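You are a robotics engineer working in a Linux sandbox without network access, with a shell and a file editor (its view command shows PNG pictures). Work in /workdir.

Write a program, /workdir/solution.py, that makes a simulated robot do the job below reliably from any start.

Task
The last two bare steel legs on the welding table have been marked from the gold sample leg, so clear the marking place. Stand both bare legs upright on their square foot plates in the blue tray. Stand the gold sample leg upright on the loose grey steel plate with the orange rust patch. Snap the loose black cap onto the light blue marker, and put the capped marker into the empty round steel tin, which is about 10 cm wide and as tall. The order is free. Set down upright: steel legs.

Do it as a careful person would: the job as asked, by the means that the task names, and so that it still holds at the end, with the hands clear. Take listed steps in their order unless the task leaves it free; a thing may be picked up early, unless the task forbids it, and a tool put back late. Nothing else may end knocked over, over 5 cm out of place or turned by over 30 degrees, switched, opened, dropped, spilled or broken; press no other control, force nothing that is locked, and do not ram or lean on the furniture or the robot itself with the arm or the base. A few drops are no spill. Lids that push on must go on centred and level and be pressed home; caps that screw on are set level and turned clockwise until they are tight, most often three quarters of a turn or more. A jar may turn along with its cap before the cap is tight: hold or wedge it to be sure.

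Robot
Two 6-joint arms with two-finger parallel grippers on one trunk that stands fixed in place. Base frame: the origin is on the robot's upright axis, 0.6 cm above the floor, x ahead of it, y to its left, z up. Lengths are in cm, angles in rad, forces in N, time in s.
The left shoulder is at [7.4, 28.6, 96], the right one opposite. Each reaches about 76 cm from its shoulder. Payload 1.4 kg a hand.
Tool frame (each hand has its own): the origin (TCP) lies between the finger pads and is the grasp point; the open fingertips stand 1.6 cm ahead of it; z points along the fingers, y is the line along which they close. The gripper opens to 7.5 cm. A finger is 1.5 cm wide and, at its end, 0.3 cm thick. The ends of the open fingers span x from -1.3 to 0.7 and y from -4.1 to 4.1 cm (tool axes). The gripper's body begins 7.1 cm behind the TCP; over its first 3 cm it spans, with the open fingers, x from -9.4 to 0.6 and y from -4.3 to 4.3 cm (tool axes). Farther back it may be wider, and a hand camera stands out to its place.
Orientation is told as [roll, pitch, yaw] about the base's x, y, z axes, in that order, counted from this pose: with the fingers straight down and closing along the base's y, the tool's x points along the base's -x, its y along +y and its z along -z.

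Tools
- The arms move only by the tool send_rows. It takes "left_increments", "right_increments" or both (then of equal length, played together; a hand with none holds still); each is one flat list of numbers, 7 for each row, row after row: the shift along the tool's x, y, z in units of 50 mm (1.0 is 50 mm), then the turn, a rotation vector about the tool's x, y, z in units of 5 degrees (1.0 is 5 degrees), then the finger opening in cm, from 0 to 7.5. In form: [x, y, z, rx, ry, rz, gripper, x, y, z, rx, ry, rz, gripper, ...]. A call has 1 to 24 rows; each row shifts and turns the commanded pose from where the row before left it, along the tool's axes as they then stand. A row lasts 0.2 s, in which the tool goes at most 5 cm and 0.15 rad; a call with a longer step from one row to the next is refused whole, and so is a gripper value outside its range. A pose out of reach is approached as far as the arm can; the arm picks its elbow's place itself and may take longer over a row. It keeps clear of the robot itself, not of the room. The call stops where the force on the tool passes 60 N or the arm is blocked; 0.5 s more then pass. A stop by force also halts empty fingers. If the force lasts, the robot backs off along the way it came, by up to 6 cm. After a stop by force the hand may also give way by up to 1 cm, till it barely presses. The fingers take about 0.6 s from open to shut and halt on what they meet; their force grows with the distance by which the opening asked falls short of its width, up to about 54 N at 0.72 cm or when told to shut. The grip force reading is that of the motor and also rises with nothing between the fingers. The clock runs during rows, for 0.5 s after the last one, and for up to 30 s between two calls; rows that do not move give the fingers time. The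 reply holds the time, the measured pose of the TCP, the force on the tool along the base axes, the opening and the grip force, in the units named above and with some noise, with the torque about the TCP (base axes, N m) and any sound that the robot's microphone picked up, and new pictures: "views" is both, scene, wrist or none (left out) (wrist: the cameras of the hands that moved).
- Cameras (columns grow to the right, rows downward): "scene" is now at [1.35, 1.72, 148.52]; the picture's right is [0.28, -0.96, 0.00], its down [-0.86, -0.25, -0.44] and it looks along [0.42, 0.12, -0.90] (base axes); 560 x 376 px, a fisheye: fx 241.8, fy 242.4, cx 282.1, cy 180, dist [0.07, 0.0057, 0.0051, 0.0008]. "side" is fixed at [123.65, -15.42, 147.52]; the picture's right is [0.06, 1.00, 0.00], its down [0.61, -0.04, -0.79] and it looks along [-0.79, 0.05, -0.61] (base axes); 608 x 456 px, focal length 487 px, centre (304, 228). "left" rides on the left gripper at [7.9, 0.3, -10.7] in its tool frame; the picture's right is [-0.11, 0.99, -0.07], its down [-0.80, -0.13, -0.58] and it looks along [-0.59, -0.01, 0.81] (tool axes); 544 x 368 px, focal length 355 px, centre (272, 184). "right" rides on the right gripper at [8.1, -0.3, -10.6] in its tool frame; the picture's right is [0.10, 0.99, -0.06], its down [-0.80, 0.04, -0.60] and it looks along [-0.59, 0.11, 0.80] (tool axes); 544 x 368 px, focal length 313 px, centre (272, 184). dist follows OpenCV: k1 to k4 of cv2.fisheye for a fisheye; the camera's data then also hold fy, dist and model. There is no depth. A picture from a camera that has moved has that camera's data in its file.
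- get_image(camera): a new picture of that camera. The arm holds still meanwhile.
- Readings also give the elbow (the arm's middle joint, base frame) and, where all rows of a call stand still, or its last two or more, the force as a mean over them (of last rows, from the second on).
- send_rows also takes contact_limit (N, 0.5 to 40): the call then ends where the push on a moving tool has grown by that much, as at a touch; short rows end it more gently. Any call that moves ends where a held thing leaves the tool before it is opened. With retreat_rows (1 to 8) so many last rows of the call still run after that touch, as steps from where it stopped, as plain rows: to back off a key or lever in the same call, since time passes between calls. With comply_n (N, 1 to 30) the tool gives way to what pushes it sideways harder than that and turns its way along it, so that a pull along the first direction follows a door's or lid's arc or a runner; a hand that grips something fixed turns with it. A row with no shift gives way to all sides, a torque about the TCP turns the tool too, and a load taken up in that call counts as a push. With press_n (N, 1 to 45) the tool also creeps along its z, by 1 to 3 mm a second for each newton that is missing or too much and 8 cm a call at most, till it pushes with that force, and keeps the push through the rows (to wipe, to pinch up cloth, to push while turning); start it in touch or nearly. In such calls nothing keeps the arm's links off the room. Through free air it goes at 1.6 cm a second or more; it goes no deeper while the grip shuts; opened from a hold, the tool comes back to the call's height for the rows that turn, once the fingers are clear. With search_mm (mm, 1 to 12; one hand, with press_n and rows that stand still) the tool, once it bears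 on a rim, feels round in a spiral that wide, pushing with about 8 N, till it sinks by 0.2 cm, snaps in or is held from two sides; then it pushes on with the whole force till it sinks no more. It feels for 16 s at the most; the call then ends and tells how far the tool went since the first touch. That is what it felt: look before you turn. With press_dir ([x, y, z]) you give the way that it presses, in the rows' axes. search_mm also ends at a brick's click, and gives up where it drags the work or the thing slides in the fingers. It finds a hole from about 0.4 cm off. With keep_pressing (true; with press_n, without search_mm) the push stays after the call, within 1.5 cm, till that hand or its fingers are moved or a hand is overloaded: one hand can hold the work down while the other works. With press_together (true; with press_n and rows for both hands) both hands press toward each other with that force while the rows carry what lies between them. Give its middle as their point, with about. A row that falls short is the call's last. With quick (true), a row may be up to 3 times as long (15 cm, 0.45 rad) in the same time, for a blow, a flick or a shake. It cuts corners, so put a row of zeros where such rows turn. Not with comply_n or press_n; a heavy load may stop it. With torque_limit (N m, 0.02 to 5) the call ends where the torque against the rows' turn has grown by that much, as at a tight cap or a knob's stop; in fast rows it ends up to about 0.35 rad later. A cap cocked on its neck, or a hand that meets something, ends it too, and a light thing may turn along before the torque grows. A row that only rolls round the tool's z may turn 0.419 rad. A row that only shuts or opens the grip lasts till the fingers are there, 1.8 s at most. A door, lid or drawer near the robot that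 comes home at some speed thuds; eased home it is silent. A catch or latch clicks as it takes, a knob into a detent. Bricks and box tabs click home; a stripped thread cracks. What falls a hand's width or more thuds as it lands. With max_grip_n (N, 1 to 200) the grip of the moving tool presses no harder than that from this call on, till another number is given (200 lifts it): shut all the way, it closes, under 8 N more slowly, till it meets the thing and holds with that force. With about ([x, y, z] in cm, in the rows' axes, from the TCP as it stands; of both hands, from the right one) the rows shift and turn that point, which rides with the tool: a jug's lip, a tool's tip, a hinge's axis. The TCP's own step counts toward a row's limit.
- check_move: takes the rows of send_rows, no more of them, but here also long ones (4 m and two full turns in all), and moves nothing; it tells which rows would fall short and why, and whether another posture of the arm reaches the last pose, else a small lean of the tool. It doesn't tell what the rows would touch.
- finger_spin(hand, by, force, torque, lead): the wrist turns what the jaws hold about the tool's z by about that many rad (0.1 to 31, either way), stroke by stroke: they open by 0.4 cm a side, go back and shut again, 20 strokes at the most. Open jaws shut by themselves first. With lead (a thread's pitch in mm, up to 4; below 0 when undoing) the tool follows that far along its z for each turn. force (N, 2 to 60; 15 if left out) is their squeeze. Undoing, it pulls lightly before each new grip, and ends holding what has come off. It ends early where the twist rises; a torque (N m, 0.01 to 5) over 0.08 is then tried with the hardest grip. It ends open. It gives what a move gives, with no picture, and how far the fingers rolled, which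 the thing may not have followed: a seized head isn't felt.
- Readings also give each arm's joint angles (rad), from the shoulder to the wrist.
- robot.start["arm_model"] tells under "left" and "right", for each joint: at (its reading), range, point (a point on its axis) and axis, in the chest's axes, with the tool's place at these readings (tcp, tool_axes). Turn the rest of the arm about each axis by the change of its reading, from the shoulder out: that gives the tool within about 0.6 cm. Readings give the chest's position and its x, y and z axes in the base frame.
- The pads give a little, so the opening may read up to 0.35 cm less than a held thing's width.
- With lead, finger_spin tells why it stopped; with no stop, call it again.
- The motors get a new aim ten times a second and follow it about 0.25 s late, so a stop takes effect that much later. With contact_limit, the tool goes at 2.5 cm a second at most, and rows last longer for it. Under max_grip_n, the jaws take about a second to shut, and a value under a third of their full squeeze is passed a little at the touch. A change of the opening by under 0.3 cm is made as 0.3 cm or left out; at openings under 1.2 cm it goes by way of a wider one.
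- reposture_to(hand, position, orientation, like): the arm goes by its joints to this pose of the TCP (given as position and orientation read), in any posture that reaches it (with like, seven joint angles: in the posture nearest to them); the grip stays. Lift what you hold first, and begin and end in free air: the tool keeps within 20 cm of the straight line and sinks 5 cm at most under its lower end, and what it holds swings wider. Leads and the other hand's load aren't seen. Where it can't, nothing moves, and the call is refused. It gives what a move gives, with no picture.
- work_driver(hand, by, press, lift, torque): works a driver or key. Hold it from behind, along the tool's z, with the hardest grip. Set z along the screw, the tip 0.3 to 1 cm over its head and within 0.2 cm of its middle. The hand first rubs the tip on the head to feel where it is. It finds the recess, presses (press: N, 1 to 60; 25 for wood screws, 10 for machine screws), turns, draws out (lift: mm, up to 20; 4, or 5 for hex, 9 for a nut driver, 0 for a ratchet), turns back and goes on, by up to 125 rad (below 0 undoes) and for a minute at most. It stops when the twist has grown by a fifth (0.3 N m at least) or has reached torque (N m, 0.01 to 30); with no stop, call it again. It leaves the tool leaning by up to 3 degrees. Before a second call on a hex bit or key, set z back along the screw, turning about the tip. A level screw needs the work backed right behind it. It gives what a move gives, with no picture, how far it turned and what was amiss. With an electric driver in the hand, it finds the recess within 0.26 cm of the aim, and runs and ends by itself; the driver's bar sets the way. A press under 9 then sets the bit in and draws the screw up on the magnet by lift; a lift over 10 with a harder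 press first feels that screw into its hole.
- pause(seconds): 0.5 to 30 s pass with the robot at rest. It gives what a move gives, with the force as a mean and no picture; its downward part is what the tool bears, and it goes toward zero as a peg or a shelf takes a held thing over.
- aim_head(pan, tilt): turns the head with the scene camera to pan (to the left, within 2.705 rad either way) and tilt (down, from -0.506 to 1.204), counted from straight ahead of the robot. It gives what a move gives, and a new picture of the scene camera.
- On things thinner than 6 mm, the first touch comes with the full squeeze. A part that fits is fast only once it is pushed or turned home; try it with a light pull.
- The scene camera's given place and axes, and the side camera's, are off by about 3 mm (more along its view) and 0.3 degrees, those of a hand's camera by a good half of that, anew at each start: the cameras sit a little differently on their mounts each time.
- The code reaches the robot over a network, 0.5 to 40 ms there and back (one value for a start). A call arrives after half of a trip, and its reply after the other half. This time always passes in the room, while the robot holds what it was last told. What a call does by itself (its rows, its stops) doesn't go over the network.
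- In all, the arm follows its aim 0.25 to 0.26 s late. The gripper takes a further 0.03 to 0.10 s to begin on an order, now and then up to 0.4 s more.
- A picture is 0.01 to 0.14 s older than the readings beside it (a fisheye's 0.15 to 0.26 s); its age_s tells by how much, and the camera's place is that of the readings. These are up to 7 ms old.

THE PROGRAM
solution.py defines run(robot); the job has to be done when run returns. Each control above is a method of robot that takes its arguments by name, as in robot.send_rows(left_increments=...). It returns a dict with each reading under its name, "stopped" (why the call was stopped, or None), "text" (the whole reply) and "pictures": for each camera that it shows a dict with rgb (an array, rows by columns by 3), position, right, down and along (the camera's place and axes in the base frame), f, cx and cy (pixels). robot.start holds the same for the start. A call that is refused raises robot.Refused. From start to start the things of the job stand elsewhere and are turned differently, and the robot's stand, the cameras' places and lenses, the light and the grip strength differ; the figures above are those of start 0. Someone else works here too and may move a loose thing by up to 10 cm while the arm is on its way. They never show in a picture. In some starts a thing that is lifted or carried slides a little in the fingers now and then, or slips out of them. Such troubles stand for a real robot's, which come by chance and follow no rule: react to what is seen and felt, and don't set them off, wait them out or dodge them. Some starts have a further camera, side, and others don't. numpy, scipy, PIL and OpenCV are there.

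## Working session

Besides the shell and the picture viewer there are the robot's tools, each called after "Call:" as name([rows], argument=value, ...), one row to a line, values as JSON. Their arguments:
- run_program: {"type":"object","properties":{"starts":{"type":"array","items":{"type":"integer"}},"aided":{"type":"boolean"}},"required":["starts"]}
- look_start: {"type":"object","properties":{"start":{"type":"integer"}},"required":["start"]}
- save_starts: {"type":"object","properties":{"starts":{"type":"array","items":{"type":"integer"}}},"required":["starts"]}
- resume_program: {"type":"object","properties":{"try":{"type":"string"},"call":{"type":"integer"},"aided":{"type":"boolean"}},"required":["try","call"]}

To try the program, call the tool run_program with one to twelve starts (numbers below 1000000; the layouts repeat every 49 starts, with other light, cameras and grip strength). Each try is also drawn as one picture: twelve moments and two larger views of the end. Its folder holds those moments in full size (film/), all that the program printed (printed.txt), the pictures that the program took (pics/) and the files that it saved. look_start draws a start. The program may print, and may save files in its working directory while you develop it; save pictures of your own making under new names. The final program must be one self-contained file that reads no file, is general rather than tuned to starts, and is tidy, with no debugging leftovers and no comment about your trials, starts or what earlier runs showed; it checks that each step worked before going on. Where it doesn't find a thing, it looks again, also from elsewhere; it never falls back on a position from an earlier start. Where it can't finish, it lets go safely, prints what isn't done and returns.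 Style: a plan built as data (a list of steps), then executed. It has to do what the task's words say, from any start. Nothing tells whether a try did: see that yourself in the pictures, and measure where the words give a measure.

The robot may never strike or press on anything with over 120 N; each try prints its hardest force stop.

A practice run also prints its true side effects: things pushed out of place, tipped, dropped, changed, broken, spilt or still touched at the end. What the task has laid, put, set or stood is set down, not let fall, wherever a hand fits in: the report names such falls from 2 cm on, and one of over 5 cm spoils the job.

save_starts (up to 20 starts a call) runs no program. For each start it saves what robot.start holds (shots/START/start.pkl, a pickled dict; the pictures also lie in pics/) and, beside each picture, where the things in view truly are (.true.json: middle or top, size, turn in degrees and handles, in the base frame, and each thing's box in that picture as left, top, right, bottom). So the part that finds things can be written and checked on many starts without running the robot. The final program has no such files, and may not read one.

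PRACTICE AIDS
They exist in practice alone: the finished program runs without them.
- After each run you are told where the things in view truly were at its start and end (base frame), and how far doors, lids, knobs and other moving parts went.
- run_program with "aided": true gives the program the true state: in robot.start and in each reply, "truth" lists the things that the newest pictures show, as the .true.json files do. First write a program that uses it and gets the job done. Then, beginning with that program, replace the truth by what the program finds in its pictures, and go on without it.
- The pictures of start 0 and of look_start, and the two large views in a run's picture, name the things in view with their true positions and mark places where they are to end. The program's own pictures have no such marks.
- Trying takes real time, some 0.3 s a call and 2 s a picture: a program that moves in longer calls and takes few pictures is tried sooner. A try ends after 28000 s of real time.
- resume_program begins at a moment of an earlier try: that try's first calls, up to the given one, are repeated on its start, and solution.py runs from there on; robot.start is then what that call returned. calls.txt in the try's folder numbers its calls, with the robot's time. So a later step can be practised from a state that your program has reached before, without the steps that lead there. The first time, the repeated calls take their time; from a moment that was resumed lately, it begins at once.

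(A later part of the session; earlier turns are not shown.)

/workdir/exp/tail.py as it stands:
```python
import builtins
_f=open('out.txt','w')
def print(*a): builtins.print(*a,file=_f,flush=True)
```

```bash
cd /workdir && ls -la src dev && wc -l src/* && cat build.sh && cat src/00_head* src/10_geometry* src/20_space*
```

```text
dev:
total 116
drwxr-xr-x  2 agent agent 4096 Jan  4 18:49 .
drwxr-xr-x 12 agent agent 4096 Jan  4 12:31 ..
-rw-r--r--  1 agent agent  336 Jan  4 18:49 c.sh
-rw-r--r--  1 agent agent 4983 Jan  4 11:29 cal.py
-rw-r--r--  1 agent agent 2152 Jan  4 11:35 cal2.py
-rw-r--r--  1 agent agent 1924 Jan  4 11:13 geo.py
-rw-r--r--  1 agent agent 1909 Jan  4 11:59 load.py
-rwxr-xr-x  1 agent agent  172 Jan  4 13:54 o.sh
-rw-r--r--  1 agent agent  707 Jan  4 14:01 replay.py
-rw-r--r--  1 agent agent  972 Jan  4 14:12 stat.py
-rw-r--r--  1 agent agent  669 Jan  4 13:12 sub.py
-rw-r--r--  1 agent agent 1449 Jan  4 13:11 t_cap.py
-rw-r--r--  1 agent agent 1364 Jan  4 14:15 t_cap2.py
-rw-r--r--  1 agent agent 2333 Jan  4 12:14 t_check.py
-rw-r--r--  1 agent agent 2006 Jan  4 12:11 t_find.py
-rw-r--r--  1 agent agent 1509 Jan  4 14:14 t_fric.py
-rw-r--r--  1 agent agent 1895 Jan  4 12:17 t_hfind.py
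-rw-r--r--  1 agent agent 2721 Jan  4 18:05 t_plan.py
-rw-r--r--  1 agent agent  662 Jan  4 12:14 t_stat.py
-rw-r--r--  1 agent agent  882 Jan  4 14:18 t_tin.py
-rw-r--r--  1 agent agent 6044 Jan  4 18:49 tail.py
-rw-r--r--  1 agent agent  322 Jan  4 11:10 truth.py
-rw-r--r--  1 agent agent  945 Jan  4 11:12 viz.py
-rw-r--r--  1 agent agent  930 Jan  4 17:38 x_chk.py
-rw-r--r--  1 agent agent 1016 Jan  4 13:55 x_hold.py
-rw-r--r--  1 agent agent  284 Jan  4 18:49 x_two.py
-rw-r--r--  1 agent agent 1641 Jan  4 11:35 zoom.py

src:
total 128
drwxr-xr-x  2 agent agent  4096 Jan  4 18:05 .
drwxr-xr-x 12 agent agent  4096 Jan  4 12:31 ..
-rw-r--r--  1 agent agent   486 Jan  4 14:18 00_head.py
-rw-r--r--  1 agent agent  7589 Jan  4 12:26 10_geometry.py
-rw-r--r--  1 agent agent  9305 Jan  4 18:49 20_space.py
-rw-r--r--  1 agent agent  9215 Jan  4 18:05 25_things.py
-rw-r--r--  1 agent agent  8318 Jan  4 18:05 30_view.py
-rw-r--r--  1 agent agent  2930 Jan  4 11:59 35_estimate.py
-rw-r--r--  1 agent agent  8424 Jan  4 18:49 40_arm.py
-rw-r--r--  1 agent agent 15670 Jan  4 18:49 50_scene.py
-rw-r--r--  1 agent agent  9707 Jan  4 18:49 60_plan.py
-rw-r--r--  1 agent agent 13162 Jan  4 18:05 70_look.py
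-rw-r--r--  1 agent agent  3878 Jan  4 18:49 75_joint.py
-rw-r--r--  1 agent agent  5081 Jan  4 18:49 80_job.py
   16 src/00_head.py
  178 src/10_geometry.py
  198 src/20_space.py
  187 src/25_things.py
  151 src/30_view.py
   59 src/35_estimate.py
  186 src/40_arm.py
  313 src/50_scene.py
  179 src/60_plan.py
  277 src/70_look.py
   94 src/75_joint.py
  128 src/80_job.py
 1966 total
#!/bin/sh
cd /workdir; cat src/*.py > solution.py; [ "$1" = final ] || cat dev/tail.py $@ >> solution.py; python3 -m py_compile solution.py
"""Clear the marking place: legs into the tray and onto the plate, capped marker into the tin."""

from contextlib import suppress
from dataclasses import dataclass, replace
from functools import cached_property

import cv2
import numpy as np
from numpy.linalg import inv, norm
from scipy import ndimage
from scipy.spatial import ConvexHull
from scipy.spatial.transform import Rotation

SIDES = ("left", "right")
UP = np.array([0.0, 0.0, 1.0])
FINGERS_DOWN = np.diag([-1.0, 1.0, -1.0])


# ---------------------------------------------------------------- geometry

def turn(vector):
    """Rotation matrix of a rotation vector."""
    vector = np.array(vector, float)
    return Rotation.from_rotvec(vector.reshape(-1, 3)).as_matrix().reshape(vector.shape + (3,))


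def turn_vector(rotation):
    return Rotation.from_matrix(rotation).as_rotvec()


def frame(place, rotation=np.eye(3)):
    """A 4 x 4 pose. Like most functions here, it also takes stacks."""
    pose = np.zeros(np.broadcast_shapes(np.shape(place)[:-1], rotation.shape[:-2]) + (4, 4))
    pose[..., :3, :3], pose[..., :3, 3], pose[..., 3, 3] = rotation, place, 1
    return pose


def flat(x, y, z, yaw):
    x, y, z, yaw = np.broadcast_arrays(x, y, z, yaw)
    return frame(np.stack([x, y, z], -1), turn(yaw[..., None] * UP))


def nudge(twist):
    return frame(twist[..., :3], turn(twist[..., 3:]))


def yaw_of(pose):
    return np.arctan2(pose[..., 1, 0], pose[..., 0, 0])


def shifted(pose, shift):
    """The pose moved along the base axes."""
    return frame(pose[..., :3, 3] + shift, pose[..., :3, :3])


def apply(pose, points):
    """Points (n, 3) carried by one pose or by a stack of poses."""
    return np.asarray(points) @ np.swapaxes(pose[..., :3, :3], -1, -2) + pose[..., None, :3, 3]


def unit(vectors):
    return vectors / np.maximum(norm(vectors, axis=-1, keepdims=True), 1e-9)


def dot(a, b):
    return (a * b).sum(-1)


def wrap(angle, period=2 * np.pi):
    return (angle + period / 2) % period - period / 2


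def apart(a, b):
    """Distance and angle between two poses."""
    return norm(a[:3, 3] - b[:3, 3]), norm(turn_vector(a[:3, :3].T @ b[:3, :3]))


def blend(a, b, part):
    """The pose that lies this part of the way from a to b."""
    vector = turn_vector(a[:3, :3].T @ b[:3, :3])
    return frame(a[:3, 3] + part * (b[:3, 3] - a[:3, 3]), a[:3, :3] @ turn(part * vector))


def straight(a, b, step):
    """Poses after a, up to b, at most step cm (and step / 30 rad) apart."""
    distance, angle = apart(a, b)
    count = int(max(distance, 30 * angle) / step) + 1
    return np.array([blend(a, b, (i + 1) / count) for i in range(count)])


def grid(*axes):
    return np.stack(np.meshgrid(*axes, indexing="ij"), -1).reshape(-1, len(axes))


def span(reach, step):
    return step * np.arange(-round(reach / step), round(reach / step) + 1)


def pinch(margin, least, enough):
    """The cost of a margin: 0 if it is enough, rising to 3 at the least, and infinite below that."""
    return np.where(margin > least, 3 * np.clip((enough - margin) / (enough - least), 0, 1) ** 2, np.inf)


def hand_pose(place, heading, tilt=0.0, lean=0.0):
    """Fingers down, then tilted toward the heading and leant to its left."""
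    turns = np.stack(np.broadcast_arrays(heading, lean, np.negative(tilt)), -1)
    return frame(place, Rotation.from_euler("ZXY", turns).as_matrix() @ FINGERS_DOWN)


def hand_turns(pose):
    """Heading, tilt and lean of a tool pose."""
    heading, lean, tilt = Rotation.from_matrix(pose[..., :3, :3] @ FINGERS_DOWN).as_euler("ZXY").T
    return heading, -tilt, lean


def read_pose(reading, side):
    rotation = Rotation.from_euler("xyz", reading[side + "_orientation"]).as_matrix()
    return frame(reading[side + "_position"], rotation @ FINGERS_DOWN)


class Kinematics:
    """Closed-form kinematics of an arm. Its angles are azimuth, shoulder, elbow,
    wrist pitch, wrist swing and roll; the methods also take stacks."""

    def __init__(self, start, side):
        model = start["arm_model"][side]
        real = norm(model["axis"], axis=1) > 0.5
        axes, points = np.array(model["axis"])[real], np.array(model["point"])[real]
        points = points + start["chest position"]
        tool = frame(np.add(model["tcp"], start["chest position"]),
                     Rotation.from_matrix(np.transpose(model["tool_axes"])).as_matrix())
        wrist = points[5] + dot(points[4] - points[5], axes[5]) * axes[5]
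        self.base = np.array([*points[0, :2], points[1, 2]])
        self.offset = norm(points[1] - self.base)
        self.upper, self.fore = norm(np.diff(points[1:4], axis=0), axis=1)
        self.neck = norm(wrist - points[3])
        self.wrist = apply(inv(tool), [wrist])[0]
        now = self.angles(tool)
        across = np.array([-np.sin(now[0]), np.cos(now[0]), 0])
        own_axes = [UP, across, across, across, np.cross(wrist - points[3], across), tool[:3, 2]]
        travel = (np.array(model["range"]) - np.array(model["at"])[:, None])[real]
        self.limits = np.sort(now[:, None] + np.sign(dot(axes, own_axes))[:, None] * travel)
        self.limits[2, 0] = 0.15

    def angles(self, pose):
        """Angles for a tool pose; out of reach, the elbow's angle is 0."""
        along = pose[..., :3, 2]
        wrist = pose[..., :3, :3] @ self.wrist + pose[..., :3, 3] - self.base
        azimuth = np.arctan2(wrist[..., 1], wrist[..., 0])
        out = unit(wrist * (1, 1, 0))
        across = np.cross(UP, out)
        neck = unit(along - dot(along, across)[..., None] * across)
        hinge = np.cross(neck, across)
        roll = np.arctan2(-dot(hinge, pose[..., :3, 1]), dot(hinge, pose[..., :3, 0]))
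        chord = wrist - self.neck * neck - self.offset * out
        cosine = (dot(chord, chord) - self.upper ** 2 - self.fore ** 2) / (2 * self.upper * self.fore)
        elbow = np.arccos(np.clip(cosine, -1, 1))
        shoulder = (np.arctan2(dot(chord, out), chord[..., 2])
                    - np.arctan2(self.fore * np.sin(elbow), self.upper + self.fore * np.cos(elbow)))
        pitch = wrap(np.arctan2(dot(neck, out), neck[..., 2]) - shoulder - elbow)
        swing = np.arcsin(np.clip(dot(along, across), -1, 1))
        return np.stack([azimuth, shoulder, elbow, pitch, swing, wrap(roll + np.pi)], -1)

    def chain(self, angles):
        """Shoulder, elbow, pitch joint and wrist points, the swing axis and the tool pose."""
        azimuth, shoulder, elbow, pitch, swing, roll = np.moveaxis(np.asarray(angles), -1, 0)[..., None]
        out = np.concatenate([np.cos(azimuth), np.sin(azimuth), 0 * azimuth], -1)
        across = np.cross(UP, out)
        points, slope = [self.base + self.offset * out], 0
        for length, bend in ((self.upper, shoulder), (self.fore, elbow), (self.neck, pitch)):
            slope = slope + bend
            link = np.sin(slope) * out + np.cos(slope) * UP
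            points.append(points[-1] + length * link)
        hinge = np.cross(link, across)
        z = np.cos(swing) * link + np.sin(swing) * across
        x = -np.cos(roll) * hinge - np.sin(roll) * np.cross(z, hinge)
        axes = np.stack([x, np.cross(z, x), z], -1)
        return points, hinge, frame(points[-1] - axes @ self.wrist, axes)

    def pose(self, angles):
        return self.chain(angles)[2]

    def margin(self, angles):
        """How far the tightest joint is from its limit; below 0 the pose can't be had."""
        return np.minimum(angles - self.limits[:, 0], self.limits[:, 1] - angles).min(-1)

    def torques(self, angles, point, force):
        """Joint torques (N cm) that put out a force at a point of the tool."""
        (shoulder, elbow, pitch, wrist), hinge, pose = self.chain(angles)
        place = pose[..., :3, :3] @ point + pose[..., :3, 3]
        across = np.cross(UP, unit(shoulder - self.base))
        joints = ((self.base, UP), (shoulder, across), (elbow, across), (pitch, across),
                  (wrist, hinge), (wrist, pose[..., :3, 2]))
        return np.stack([dot(axis, np.cross(place - pivot, force)) for pivot, axis in joints], -1)


# ---------------------------------------------------------------- shapes and free space

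AMPLE = 6.0


@dataclass
class Solid:
    """A box, with its upright corners rounded; with a wall, a tube open at both ends."""
    pose: np.ndarray
    half: np.ndarray
    corner: float = 0.0
    wall: float = 0.0

    def at(self, pose):
        return Solid(pose @ self.pose, self.half, self.corner, self.wall)

    def distance(self, points):
        beyond = abs((points - self.pose[:3, 3]) @ self.pose[:3, :3]) - self.half
        around = corner_distance(beyond[..., 0] + self.corner, beyond[..., 1] + self.corner) - self.corner
        if self.wall:
            around = abs(around + self.wall / 2) - self.wall / 2
        return corner_distance(around, beyond[..., 2])

    def hides(self, points, eye):
        """Whether the box lies between the eye and each point."""
        origin = (eye - self.pose[:3, 3]) @ self.pose[:3, :3]
        rays = (points - eye) @ self.pose[:3, :3] + 1e-9
        low, high = (0.03 - self.half - origin) / rays, (self.half - 0.03 - origin) / rays
        enter, leave = np.minimum(low, high).max(-1), np.maximum(low, high).min(-1)
        return (enter < leave) & (enter < 1) & (leave > 0)


@dataclass
class Cluster:
    """Balls (x, y, z, radius) as one solid."""
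    balls: np.ndarray

    def distance(self, points):
        return (norm(points[..., None, :] - self.balls[:, :3], axis=-1) - self.balls[:, 3]).min(-1)


def corner_distance(a, b):
    return np.hypot(np.maximum(a, 0), np.maximum(b, 0)) + np.minimum(np.maximum(a, b), 0)


def block(low, high, corner=0.0, wall=0.0):
    return Solid(frame(np.add(low, high) / 2), np.subtract(high, low) / 2, corner, wall)


def beads(a, b, count):
    """A row of balls (x, y, z, radius) from a to b."""
    return np.linspace(a, b, count)


def clearance(balls, solids, floor=-np.inf):
    """Least gap between each set of balls and the solids or the floor, up to AMPLE."""
    centres, radii = balls[..., :3], balls[..., 3]
    middles = centres.mean(1)
    sizes = (norm(centres - middles[:, None], axis=-1) + radii).max(1)
    gaps = np.minimum((centres[..., 2] - radii - floor).min(1), AMPLE)
    for solid in solids:
        near = solid.distance(middles) - sizes < gaps
        gaps[near] = np.minimum(gaps[near], (solid.distance(centres[near]) - radii[near]).min(1))
    return gaps


def carried(pose, balls):
    centres = apply(pose, balls[:, :3])
    return np.concatenate([centres, np.broadcast_to(balls[:, 3:], centres.shape[:-1] + (1,))], -1)


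SHELF = block((-10, -42.5, 77), (16.3, 42.5, 85.8))
TRUNK = [SHELF, block((-7, -3, 85), (-1, 3, 160), 3),
         block((2, 26, 85), (10, 34, 100), 4), block((2, -34, 85), (10, -26, 100), 4)]
FINGER_BALLS = np.array([
    (-0.2, 0.15, 0.85, 0.75), (-0.6, 0.3, -0.7, 1.3), (-0.4, 0.6, -2.6, 1.3), (-2.5, 0.6, -2.8, 1.4),
    (-0.6, 1.5, -5.2, 1.8), (-3.2, 1.5, -5.0, 1.8), (-5.8, 1.5, -5.6, 1.7), (-8.3, 1.5, -6.3, 1.6)])
PALM_BALLS = np.vstack([
    grid((-7.8, -4.4, -1.0), (-2.8, 0, 2.8), [-8.3], [1.9]),
    beads((-4.4, 0, -11, 3.2), (-4.4, 0, -18, 3.3), 3),
    beads((1, 0, -12, 1.0), (6, 0, -12, 1.0), 3), (8.9, 0, -11.9, 2.1)])


def hand_balls(opening):
    finger = FINGER_BALLS + (0, opening / 2, 0, 0)
    return np.vstack([finger, finger * (1, -1, 1, 1), PALM_BALLS])


def link_balls(kinematics, angles):
    """Balls that cover the arm from the shoulder to the wrist's motor."""
    (shoulder, elbow, pitch, wrist), hinge, _ = kinematics.chain(angles)
    centres = [shoulder + part * (elbow - shoulder) for part in (0.1, 0.3, 0.55, 0.8)]
    centres += [elbow + part * (pitch - elbow) for part in (0, 0.25, 0.5, 0.75, 1)]
    centres = np.stack(centres + [wrist + 6.5 * hinge], -2)
    radii = np.array([4.0, 4.0, 4.0, 4.5, 8.0, 7.5, 6.0, 5.0, 4.6, 4.0])[:, None]
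    return np.concatenate([centres, np.broadcast_to(radii, centres.shape[:-1] + (1,))], -1)


def through(stations, to_poses):
    """Tool poses about 2 cm apart along the stations, given in coordinates that to_poses reads."""
    def at(parts):
        return to_poses(np.transpose([np.interp(parts, range(len(stations)), column) for column in stations.T]))

    parts = np.linspace(0, len(stations) - 1, 17)
    steps = np.diff(at(parts), axis=0)
    lengths = np.cumsum([0, *np.maximum(norm(steps[:, :3, 3], axis=1), 20 * norm(steps[:, :3, :3], axis=(1, 2)))])
    return at(np.interp(np.linspace(0, lengths[-1], int(lengths[-1] / 2) + 2), lengths, parts))


@dataclass
class Space:
    """Where one arm, with this opening and load, may go among the solids and over the floor."""
    kinematics: Kinematics
    offsets: np.ndarray
    solids: list
    floor: float
    opening: float
    load: np.ndarray = None

    def margin(self, angles):
        return self.kinematics.margin(angles - self.offsets * (1, 1, 0, 1, 1, 1))

    def room(self, poses, angles):
        """Clearance of arm, hand and load at each tool pose."""
        parts = [carried(poses, balls) for balls in (hand_balls(self.opening), self.load) if balls is not None]
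        shoulder, elbow = (point[:, None] for point in self.kinematics.chain(angles)[0][:2])
        hand = np.concatenate(parts, 1)
        offsets, upper = hand[..., :3] - shoulder, elbow - shoulder
        along = np.clip(dot(offsets, upper) / dot(upper, upper), 0, 1)[..., None]
        own = (norm(offsets - along * upper, axis=-1) - hand[..., 3] - 3.5).min(1)
        parts.append(link_balls(self.kinematics, angles)[:, 3:])
        return np.min([own] + [clearance(balls, self.solids, self.floor) for balls in parts], 0)

    def strain(self, ways):
        """How awkward each row of tool poses is: 0 at best, infinite where it can't be had."""
        strain = np.zeros(len(ways))
        for poses in np.swapaxes(ways, 0, 1):
            able = np.isfinite(strain)
            strain[able] = np.maximum(strain[able], pinch(self.margin(self.kinematics.angles(poses[able])), 0.05, 0.4))
        able = np.isfinite(strain)
        room = [self.room(poses, self.kinematics.angles(poses)) for poses in np.swapaxes(ways[able], 0, 1)]
        strain[able] += pinch(np.min(room, 0), 0.3, 3.5)
        return strain

    def polar(self, pose):
        """The wrist's reach and azimuth, and the tool's height and turns."""
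        x, y, _ = apply(pose, [self.kinematics.wrist])[0] - self.kinematics.base
        heading, tilt, lean = hand_turns(pose)
        azimuth = np.arctan2(y, x)
        return np.array([np.hypot(x, y), azimuth, pose[2, 3], wrap(heading - azimuth), tilt, lean])

    def from_polar(self, states):
        reach, azimuth, z, heading, tilt, lean = states.T
        x, y, _ = self.kinematics.base
        poses = hand_pose(np.c_[x + reach * np.cos(azimuth), y + reach * np.sin(azimuth), z],
                          heading + azimuth, tilt, lean)
        return shifted(poses, poses[:, :3, :3] @ self.kinematics.wrist * (-1, -1, 0))

    def ways(self, start, goal, level, tries=300):
        """Ways with ever wider detours, round the arm's axis or by its joints. Level ones keep the tilt."""
        styles = [(self.polar, self.from_polar, (8, 0.25, 3, 0.6, 0, 0))] if level else [
            (self.polar, self.from_polar, (8, 0.25, 9, 0.5, 0.4, 0.1)),
            (self.kinematics.angles, self.kinematics.pose, (0.25, 0.25, -0.3, 0.3, 0.3, 0.4))]
        chance = np.random.default_rng(0)
        detours = chance.normal(size=(tries, 3, 6)) * 0.6 + chance.normal(size=(tries, 1, 6)) * 0.8
        detours[..., 2] = abs(detours[..., 2])
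        for detour in detours * np.linspace(0, 1.6, tries)[:, None, None]:
            for to_state, to_poses, spread in styles:
                a, b = to_state(start), to_state(goal)
                yield through(np.vstack([a, a + np.outer((0.12, 0.5, 0.88), b - a) + detour * spread, b]), to_poses)

    def route(self, start, goal, gap, level=False):
        """A short way that keeps this gap, as tool poses, or None."""
        ends = np.array([start, goal])
        slack = min(0.03, self.margin(self.kinematics.angles(ends)).min() - 0.02)
        first, last = self.room(ends, self.kinematics.angles(ends))
        for poses in self.ways(start, goal, level) if last > -0.7 else ():
            angles = self.kinematics.angles(poses)
            if self.margin(angles).min() < slack or abs(np.diff(angles, axis=0)).max() > 0.35:
                continue
            growth = 0.07 * gap * np.arange(len(poses))
            needed = np.minimum(gap, np.minimum(first + growth, last + growth[::-1]) - 0.4)
            if (self.room(poses, angles) >= needed).all():
                return poses
        return None

    def lowered(self, poses, heights, gap):
        """The way sunk toward these heights wherever that leaves the gap; its end stays."""
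        drops, free = np.zeros(len(poses)), np.arange(len(poses)) < len(poses) - 1
        for drop in np.arange(0.5, 6, 0.5):
            sunk = shifted(poses, -drop * UP)
            angles = self.kinematics.angles(sunk)
            free &= (sunk[:, 2, 3] > heights) & (self.margin(angles) > 0.03) & (self.room(sunk, angles) > gap)
            drops += 0.5 * free
        steps = abs(np.subtract.outer(range(len(poses)), range(len(poses))))
        return shifted(poses, np.outer(-(drops + 1.5 * steps).min(1), UP))
```

```bash
cd /workdir && cat src/25_things* src/30_view*
```

```text
# ---------------------------------------------------------------- the things of the job
# An upright thing's origin is the middle of its underside. A leg's post stands on its
# (-x, -y) corner. Marker and cap have theirs mid-axis, with x toward the tip or the mouth.

def pieces(*chains, length=1.6):
    """The polylines cut into pieces (n, 2, 3) of about this length."""
    found = []
    for chain in chains:
        for a, b in zip(chain, chain[1:]):
            points = np.linspace(a, b, max(1, round(norm(np.subtract(b, a)) / length)) + 1)
            found += zip(points, points[1:])
    return np.array(found)


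def rectangle(x, y, z, corner):
    return [[(sign * x, corner - y, z), (sign * x, y - corner, z)] for sign in (-1, 1)] + \
           [[(corner - x, sign * y, z), (x - corner, sign * y, z)] for sign in (-1, 1)]


def unhidden(edges, solids, eye):
    middles = edges.mean(1)
    return edges[~np.any([solid.hides(middles, eye) for solid in solids], 0)]


POST = np.array([-4.0, -4.0, 0.0])
LEG_HEIGHT = 17.8
LEG_SOLIDS = [block((-4.8, -4.8, 0), (-3.2, -3.2, LEG_HEIGHT)), block((-4.8, -4.8, 0), (4.8, -3.2, 1.8)),
              block((-4.8, -4.8, 0), (-3.2, 4.8, 1.8)), block((-4.8, -4.8, 0), (4.2, 4.2, 0.2))]
LEG_HALF_EDGES = pieces(
    [(-3.2, -4.8, 17.8), (-3.2, -4.8, 1.8), (4.8, -4.8, 1.8), (4.8, -3.2, 1.8), (-3.2, -3.2, 1.8)],
    [(-4.8, -4.8, 17.8), (-3.2, -4.8, 17.8), (-3.2, -3.2, 17.8)],
    [(-4.8, -4.8, 0.1), (4.8, -4.8, 0.1), (4.8, -4.8, 1.8)],
    [(-3.2, -3.2, 0.2), (4.8, -3.2, 0.2), (4.8, -3.2, 1.8)], [(4.2, -3.2, 0.1), (4.2, 4.2, 0.1)])
LEG_EDGES = np.vstack([LEG_HALF_EDGES, LEG_HALF_EDGES[..., [1, 0, 2]], pieces(
    [(-4.8, -4.8, 0), (-4.8, -4.8, 17.8)], [(-3.2, -3.2, 1.8), (-3.2, -3.2, 17.8)])])
TRAY_FLOOR = 0.3
TRAY_SOLIDS = [block((-15, -12, 0), (15, -11.7, 4)), block((-15, 11.7, 0), (15, 12, 4)),
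               block((-15, -12, 0), (-14.7, 12, 4)), block((14.7, -12, 0), (15, 12, 4)),
               block((-15, -12, 0), (15, 12, TRAY_FLOOR))]
TRAY_EDGES = pieces(*rectangle(14.95, 11.95, 4, 1.5), *rectangle(15, 12, 0, 1.5), length=3)
PLATE_TOP = 0.5
PLATE_SOLIDS = [block((-7.5, -5.5, 0), (7.5, 5.5, PLATE_TOP))]
PLATE_EDGES = pieces(*rectangle(7.5, 5.5, PLATE_TOP, 0.2), length=2)
TIN_RADIUS, TIN_HEIGHT, TIN_FLOOR = 5.0, 10.0, 0.7
TIN_SOLIDS = [block((-5, -5, 0), (5, 5, TIN_HEIGHT), TIN_RADIUS, 0.4), block((-5, -5, 0), (5, 5, TIN_FLOOR), TIN_RADIUS)]
MARKER_HALF, MARKER_RADIUS, SHOULDER = 6.3, 0.65, 3.2
CAP_HALF, CAP_RADIUS = 2.3, 0.75


def tin_outline(eye):
    facing = np.arctan2(eye[1], eye[0])
    limb = np.arccos(min(1, TIN_RADIUS / max(norm(eye[:2]), 0.1)))

    def arc(half_angle, count, z):
        angles = facing + np.linspace(-half_angle, half_angle, count + 1)
        return np.c_[TIN_RADIUS * np.cos(angles), TIN_RADIUS * np.sin(angles), 0 * angles + z]

    chains = [arc(np.pi, 22, TIN_HEIGHT)]
    if limb > 0.5:
        chains += [arc(limb, 9, 0), *zip(arc(limb, 1, 0), arc(limb, 1, TIN_HEIGHT))]
    return pieces(*chains)


def turned_outline(profile, eye, ends):
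    """Silhouette of a profile of (x, radius) round the x axis, run so that its inside
    lies on one hand throughout; ends tells which of the two ends to draw."""
    toward = unit(eye * (0, 1, 1))
    beside = np.cross(toward, (1, 0, 0))
    chains = [[(x, 0, 0) + radius * beside for x, radius in profile],
              [(x, 0, 0) - radius * beside for x, radius in profile[::-1]]]
    for sign in ends:
        x, radius = profile[0 if sign < 0 else -1]
        bulge = -toward if sign * (eye[0] - x) > 0 else toward
        chains.append([(x, 0, 0) + radius * (np.cos(a) * sign * beside + np.sin(a) * bulge)
                       for a in np.linspace(0.5, np.pi - 0.5, 4)])
    return pieces(*chains, length=0.8)


BARREL = [(-MARKER_HALF, 0.55), (-6.0, MARKER_RADIUS), (SHOULDER, MARKER_RADIUS)]
NOSE = [(SHOULDER + 0.2, 0.5), (4.6, 0.5), (5.7, 0.2), (MARKER_HALF, 0.12)]
CAP_PROFILE = np.array([(-CAP_HALF, 0.6), (-1.2, CAP_RADIUS), (CAP_HALF, CAP_RADIUS)])
SEATED = SHOULDER + CAP_HALF
CAPPED_END = SEATED + CAP_HALF


def ring(x, y, z, count=12):
    angles = np.arange(count) * 2 * np.pi / count
    return np.c_[x * np.cos(angles), y * np.sin(angles), np.full(count, z)]


def rod(start, end, radius):
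    return [block((start, -radius, -radius), (end, radius, radius))]


@dataclass(frozen=True, eq=False)
class Grip:
    """How a thing is handled: tool poses in its frame with the cost of each, and balls that cover it."""
    grasps: np.ndarray
    costs: np.ndarray
    opening: float
    balls: np.ndarray
    weight: float = 0.0
    balance: tuple = (0, 0, 0)


def leg_grip():
    """By the post: square to a face, or at full stretch also askew or with the fingertips."""
    plain = grid(range(4), np.arange(-0.3, 1.55, 0.15), (13.8, 15.6), [0], [0])
    stretched = grid(range(4), (1.35, 1.5), [15.6], (0, -0.2, 0.2, -0.55, 0.55), [0.6])
    face, tilt, height, skew, short = np.vstack([plain, stretched]).T
    grasps = hand_pose(POST + np.outer(height, UP), face * np.pi / 2 + skew, tilt) @ frame(np.outer(-short, UP))
    balls = np.vstack([grid(span(4, 2), span(4, 2), [1], [1]), beads((-4, -4, 3, 1.1), (-4, -4, 16.8, 1.1), 8)])
    return Grip(grasps, 0.7 * abs(tilt - 0.3) + 0.6 * (height > 14) + 6 * short + 12 * abs(skew),
                7.0, balls, 7.5, (-2.4, -2.4, 4.5))


ROUGH = 2.0  # the least cost of a grasp that leaves the thing's pose in doubt


def fingertip_drop(tilt):
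    """How far the fingertips reach below the TCP."""
    return 1.55 * np.cos(tilt) + 0.75 * abs(np.sin(tilt))


def rod_grip(start, end, radius, places):
    """From both sides at one of these places, with the fingertips on the table; in a tight spot askew or leaning."""
    plain = grid(places, (0, np.pi), np.arange(-0.2, 0.75, 0.15), [0], [0], [0])
    rough = grid(places, (0, np.pi), (-0.1, 0.25, 0.6), span(0.5, 0.5), span(0.17, 0.17), [ROUGH])
    x, heading, tilt, skew, lean, extra = np.vstack([plain, rough]).T
    behind = (fingertip_drop(tilt) - radius) / np.cos(tilt)
    grasps = hand_pose(np.outer(x, (1, 0, 0)), heading + skew, tilt, lean) @ frame(np.outer(-behind, UP))
    balls = beads((start + radius, 0, 0, radius), (end - radius, 0, 0, radius), round(end - start))
    return Grip(grasps, abs(tilt - 0.5) + extra + abs(skew) + 5 * abs(lean), 4.0, balls)


@dataclass(frozen=True, eq=False)
class Cue:
    """The tint weighs brightness, redness and blueness so that the marked points score
    about 1 more than this part of the plain ones."""
    tint: tuple
    marked: np.ndarray
    plain: np.ndarray
    part: float = 0.6


@dataclass(frozen=True, eq=False)
class Kind:
    """Shape and looks; the plain points of the first cue lie on the table."""
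    outline: object
    solids: list
    cues: tuple
    core: float
    rest: float = 0.0
    period: float = 2 * np.pi
    grip: Grip = None
    floor: float = 0.0


ON_FOOT, ON_POST = grid((-1.5, 0.8, 3), (-1.5, 0.8, 3), [0.2]), POST + grid([0], [0], range(3, 18, 2))
ON_BARREL, ON_PLATE = grid(np.linspace(-5.5, 2.5, 9), [0], [0]), grid((-6.3, -5, 5, 6.3), (-4.4, 4.4), [PLATE_TOP])
BARE_LEG = Kind(lambda eye: unhidden(LEG_EDGES, LEG_SOLIDS[:3], eye), LEG_SOLIDS,
                (Cue((-1.5, -9, 2), ON_FOOT, ring(8, 8, 0)), Cue((0, 7, -3), ON_POST, ON_FOOT)), 4, grip=leg_grip())
GOLD_LEG = replace(BARE_LEG, cues=(Cue((0, -2, -5), ON_FOOT, ring(8, 8, 0)),
                                   Cue((0, -2, -5), ON_POST, ring(4, 4, 11) + POST)))
TRAY = Kind(lambda eye: unhidden(TRAY_EDGES, TRAY_SOLIDS, eye), TRAY_SOLIDS,
            (Cue((0, -4, 4), grid(span(12, 6), (-9, -3, 3, 9), [2]), ring(22, 19, 2)),), 11, period=np.pi, floor=TRAY_FLOOR)
PLATE = Kind(lambda eye: PLATE_EDGES, PLATE_SOLIDS,
             (Cue((0, -15, 0), ON_PLATE, ring(11, 9, 0)), Cue((0, 3, -0.3), ring(1.5, 1, PLATE_TOP, 6), ON_PLATE)),
             5, period=np.pi, floor=PLATE_TOP)
TIN = Kind(tin_outline, TIN_SOLIDS,
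           (Cue((-1.1, 0, 0), np.vstack([ring(3.8, 3.8, z, 8) for z in (1, 9.5)]), ring(9, 9, 5)),), 5, period=0.1)
MARKER = Kind(lambda eye: np.vstack([turned_outline(BARREL, eye, (-1, 1)), turned_outline(NOSE, eye, ())]),
              rod(-MARKER_HALF, MARKER_HALF, MARKER_RADIUS),
              (Cue((0.6, -4.5, 4.5), ON_BARREL, ring(7, 2.4, 0) - (1.5, 0, 0), 0.85),
               Cue((-1, 0, 0), grid((3.8, 4.2, 4.6), [0], [0]), ON_BARREL)), 1, MARKER_RADIUS,
              grip=rod_grip(-MARKER_HALF, MARKER_HALF, MARKER_RADIUS, (-4.5, -1)))
CAPPED_MARKER = replace(
    MARKER, solids=rod(-MARKER_HALF, CAPPED_END, CAP_RADIUS), rest=0.72,
    grip=rod_grip(-MARKER_HALF, CAPPED_END, 0.72, (-4.5, -1, SEATED + 0.9)),
    outline=lambda eye: np.vstack([turned_outline(BARREL, eye, (-1, 1)),
                                   turned_outline(CAP_PROFILE[::-1] * (-1, 1) + (SEATED, 0), eye, (1,))]))
CAP = Kind(lambda eye: turned_outline(CAP_PROFILE, eye, (-1, 1)), rod(-CAP_HALF, CAP_HALF, CAP_RADIUS),
           (Cue((-1, 0, 0), grid(span(1.8, 0.6), [0], [0]), ring(4, 2.4, 0)),
            Cue((-2, 0, 0), grid(span(1.8, 0.6), [0], [0]), ring(3.6, 2, 0, 24), 0.97)), 0.7, CAP_RADIUS, np.pi,
           rod_grip(-CAP_HALF, CAP_HALF, CAP_RADIUS, [-0.9]))


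# ---------------------------------------------------------------- pictures

DIRECTIONS = 16


def sample(image, pixels):
    """Bilinear values of an image at any array of pixels; zero outside."""
    count = pixels.size // 2
    sheet = np.zeros((count // 256 + 1, 256, 2), np.float32)
    sheet.reshape(-1, 2)[:count] = pixels.reshape(-1, 2).clip(-9, 9999)
    values = cv2.remap(image, sheet, None, cv2.INTER_LINEAR).reshape(-1, *image.shape[2:])
    return values[:count].reshape(pixels.shape[:-1] + image.shape[2:])


def blurred(image, sigma):
    return cv2.GaussianBlur(image, (0, 0), sigma)


def told_pose(picture):
    axes = np.c_[picture["right"], picture["down"], picture["along"]]
    return frame(picture["position"], Rotation.from_matrix(axes).as_matrix())


class View:
    """A picture with its camera's model. Points are given to it in the camera's frame."""

    def __init__(self, camera, picture):
        self.camera, self.told_pose = camera, told_pose(picture)
        self.focal = np.array([picture["f"], picture.get("fy", picture["f"])])
        self.centre = np.array([picture["cx"], picture["cy"]]) - 0.5
        self.fisheye = picture["dist"] if picture.get("model") == "fisheye" else None
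        red, green, blue = cv2.split(np.log(np.asarray(picture["rgb"], np.float32) + 12))
        self.colour = cv2.merge([(red + green + blue) / 3, red - green, blue - green])
        self.table_colour = np.median(self.colour[::8, ::8], (0, 1))
        self.vivid = self.colour * np.float32([1, 2.5, 1.8])
        self.free = np.pad(np.ones(np.subtract(red.shape, 6), np.float32), 3)

    def pixels(self, points):
        if self.fisheye is None:
            gain = 1 / np.maximum(points[..., 2], 0.1)
        else:
            radius = np.hypot(points[..., 0], points[..., 1]) + 1e-9
            angle = np.arctan2(radius, points[..., 2])
            gain = angle * np.polyval([*self.fisheye[::-1], 1], angle * angle) / radius
        return points[..., :2] * gain[..., None] * self.focal + self.centre

    def mark(self, corners, free=0):
        """Leave out the part of the picture that a convex piece fills, or take it in again."""
        if corners[:, 2].min() > 1:
            hull = cv2.convexHull(self.pixels(corners).round().astype(np.int32))
            cv2.fillConvexPoly(self.free, hull, free)

    def shows(self, points):
        return sample(self.free, self.pixels(points)) > 0.9

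    @cached_property
    def edge_maps(self):
        """How much an edge of each direction stands out at each pixel: a broad map and a sharp one."""
        smooth = blurred(self.vivid, 0.7)
        right, down = cv2.Sobel(smooth, -1, 1, 0) / 8, cv2.Sobel(smooth, -1, 0, 1) / 8
        y, x = np.mgrid[-5:6, -5:6]
        maps = []
        for angle in np.arange(DIRECTIONS) * np.pi / DIRECTIONS:
            c, s = float(np.cos(angle)), float(np.sin(angle))
            streak = np.exp(-((x * c + y * s) / 3.5) ** 2 - ((y * c - x * s) / 0.8) ** 2)
            slope = cv2.filter2D(down * c - right * s, -1, streak / streak.sum())
            maps.append(np.einsum("ijk,ijk->ij", slope, slope))
        power = np.array(maps)
        strength = power / (power + 0.02 ** 2 + 0.5 * power.mean(0))
        broad = [blurred(cv2.dilate(layer, np.ones((3, 3))), 2) for layer in strength]
        return [np.array([(layer - cv2.blur(layer, (31, 31))) * self.free for layer in layers])
                for layers in (broad, strength)]

    def direction(self, edges):
        x, y = np.moveaxis(np.diff(self.pixels(edges), axis=-2)[..., 0, :], -1, 0)
        return np.round(np.arctan2(y, x) / np.pi * DIRECTIONS).astype(int) % DIRECTIONS

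    def response(self, middles, directions, sharp):
        column, row = np.moveaxis(self.pixels(middles) + 0.5, -1, 0)
        rows, columns = self.free.shape
        return self.edge_maps[sharp][directions, row.clip(0, rows - 1).astype(int),
                                     column.clip(0, columns - 1).astype(int)]

    def trace(self, edges, reach):
        """For each edge: its normal, how far along it the picture's edge lies, and how clear that is."""
        ends = self.pixels(edges)
        normals = unit(ends[:, 1] - ends[:, 0]) @ [[0, 1], [-1, 0]]
        points = ends[:, :1] + np.linspace(0.05, 0.95, 9)[:, None] * (ends[:, 1:] - ends[:, :1])
        offsets = span(reach + 1.5, 0.5)
        profiles = sample(self.vivid, points[:, :, None] + offsets[:, None] * normals[:, None, None]).mean(1)
        slopes = 2 * norm(ndimage.gaussian_filter1d(profiles, 1.1, 1, order=1), axis=-1)
        before, here, after = slopes[:, 2:-4], slopes[:, 3:-3], slopes[:, 4:-2]
        shifts = offsets[3:-3] + 0.25 * np.clip((before - after) / np.minimum(before - 2 * here + after, -1e-9), -1, 1)
        clear = (here > before) * (here >= after) * here ** 2 / (
            here ** 2 + 0.02 ** 2 + 0.1 * here.max(1, keepdims=True) ** 2)
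        best = np.arange(len(edges)), np.argmax(clear * np.exp(-(shifts / reach) ** 2), 1)
        return normals, shifts[best], clear[best] * (sample(self.free, points).mean(1) > 0.7)

    def level(self, points, measure, part):
        """The quantile of a measure of colour over each set of points; NaN where too few show."""
        pixels = self.pixels(points)
        shown = sample(self.free, pixels) > 0.9
        values = np.sort(np.where(shown, measure(sample(self.colour, pixels)), np.nan))
        level = np.take_along_axis(values, (part * shown.sum(-1, keepdims=True)).astype(int), -1)[..., 0]
        return np.where(shown.mean(-1) > 0.3, level, np.nan)

    def likeness(self, kind, poses):
        """How well the colours speak for a thing of this kind at each pose, up to 1."""
        scores = []
        for cue in kind.cues:
            marked, plain = (self.level(apply(poses, points), lambda colour: colour @ cue.tint, part)
                             for points, part in ((cue.marked, 0.35), (cue.plain, cue.part)))
            scores.append(np.nan_to_num(marked - plain, nan=0.3).clip(-0.5, 1))
        return (np.mean(scores, 0) + np.min(scores, 0)) / 2

    def taper(self, pose):
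        """How much more the shading changes toward the -x end of a cap at this pose than toward the other."""
        _, y, z = inv(pose)[:3, 3]
        bands = np.linspace((-1.9, 1.4, -1.0, 0.3), (-1.4, 1.9, -0.3, 1.0), 6).T
        x, angle = grid(bands.ravel(), np.arctan2(z, y) + span(0.75, 0.15)).T
        skin = np.c_[x, 0.7 * np.cos(angle), 0.7 * np.sin(angle)]
        outer, inner = sample(self.colour, self.pixels(apply(pose, skin)))[:, 0].reshape(2, 2, 6, -1).mean(2)
        behind, ahead = np.log(abs(outer - inner).mean(1) + 0.01)
        return behind - ahead

    def light_blue_in(self, pose):
        """How clearly the mouth of a tin at this pose shows a spot that is both lighter and bluer than the rest."""
        mouth = grid(span(4.2, 0.2), span(4.2, 0.2), [TIN_HEIGHT])
        colour = sample(blurred(self.colour, 1.5), self.pixels(apply(pose, mouth[norm(mouth[:, :2], axis=1) < 4.2])))
        brightness, red, blue = (colour - np.median(colour, 0)).T
        return np.quantile(np.minimum(brightness / 0.5, (blue - red) / 0.1), 0.99)

    def strangeness(self, colour):
        """How unlike the table a colour is, lit or in shade."""
        brightness, red, blue = np.moveaxis(colour - self.table_colour, -1, 0)
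        return norm([(brightness + 0.15) / 0.7, red / 0.09, blue / 0.11], axis=0)

    def scan(self, kind, camera, places, yaws, sharp):
        """For each yaw, the score and pose of the best of these neighbouring places."""
        to_camera, middle, trials = inv(camera), places.mean(0), []
        shifts = (places - middle) @ camera[:3, :3]
        for pose in flat(*middle, yaws):
            edges = apply(to_camera @ pose, kind.outline((inv(pose) @ camera)[:3, 3]))
            poses = shifted(to_camera @ pose, shifts)
            strange = self.level(apply(poses, kind.cues[0].plain), self.strangeness, 0.6)
            scores = (self.response(edges.mean(1) + shifts[:, None], self.direction(edges), sharp).sum(-1) / max(len(edges), 1)
                      + 0.3 * self.likeness(kind, poses) - 0.2 * (np.nan_to_num(strange, nan=1).clip(0.7, 2) - 0.7))
            trials.append((scores.max(), camera @ poses[scores.argmax()]))
        return trials
```

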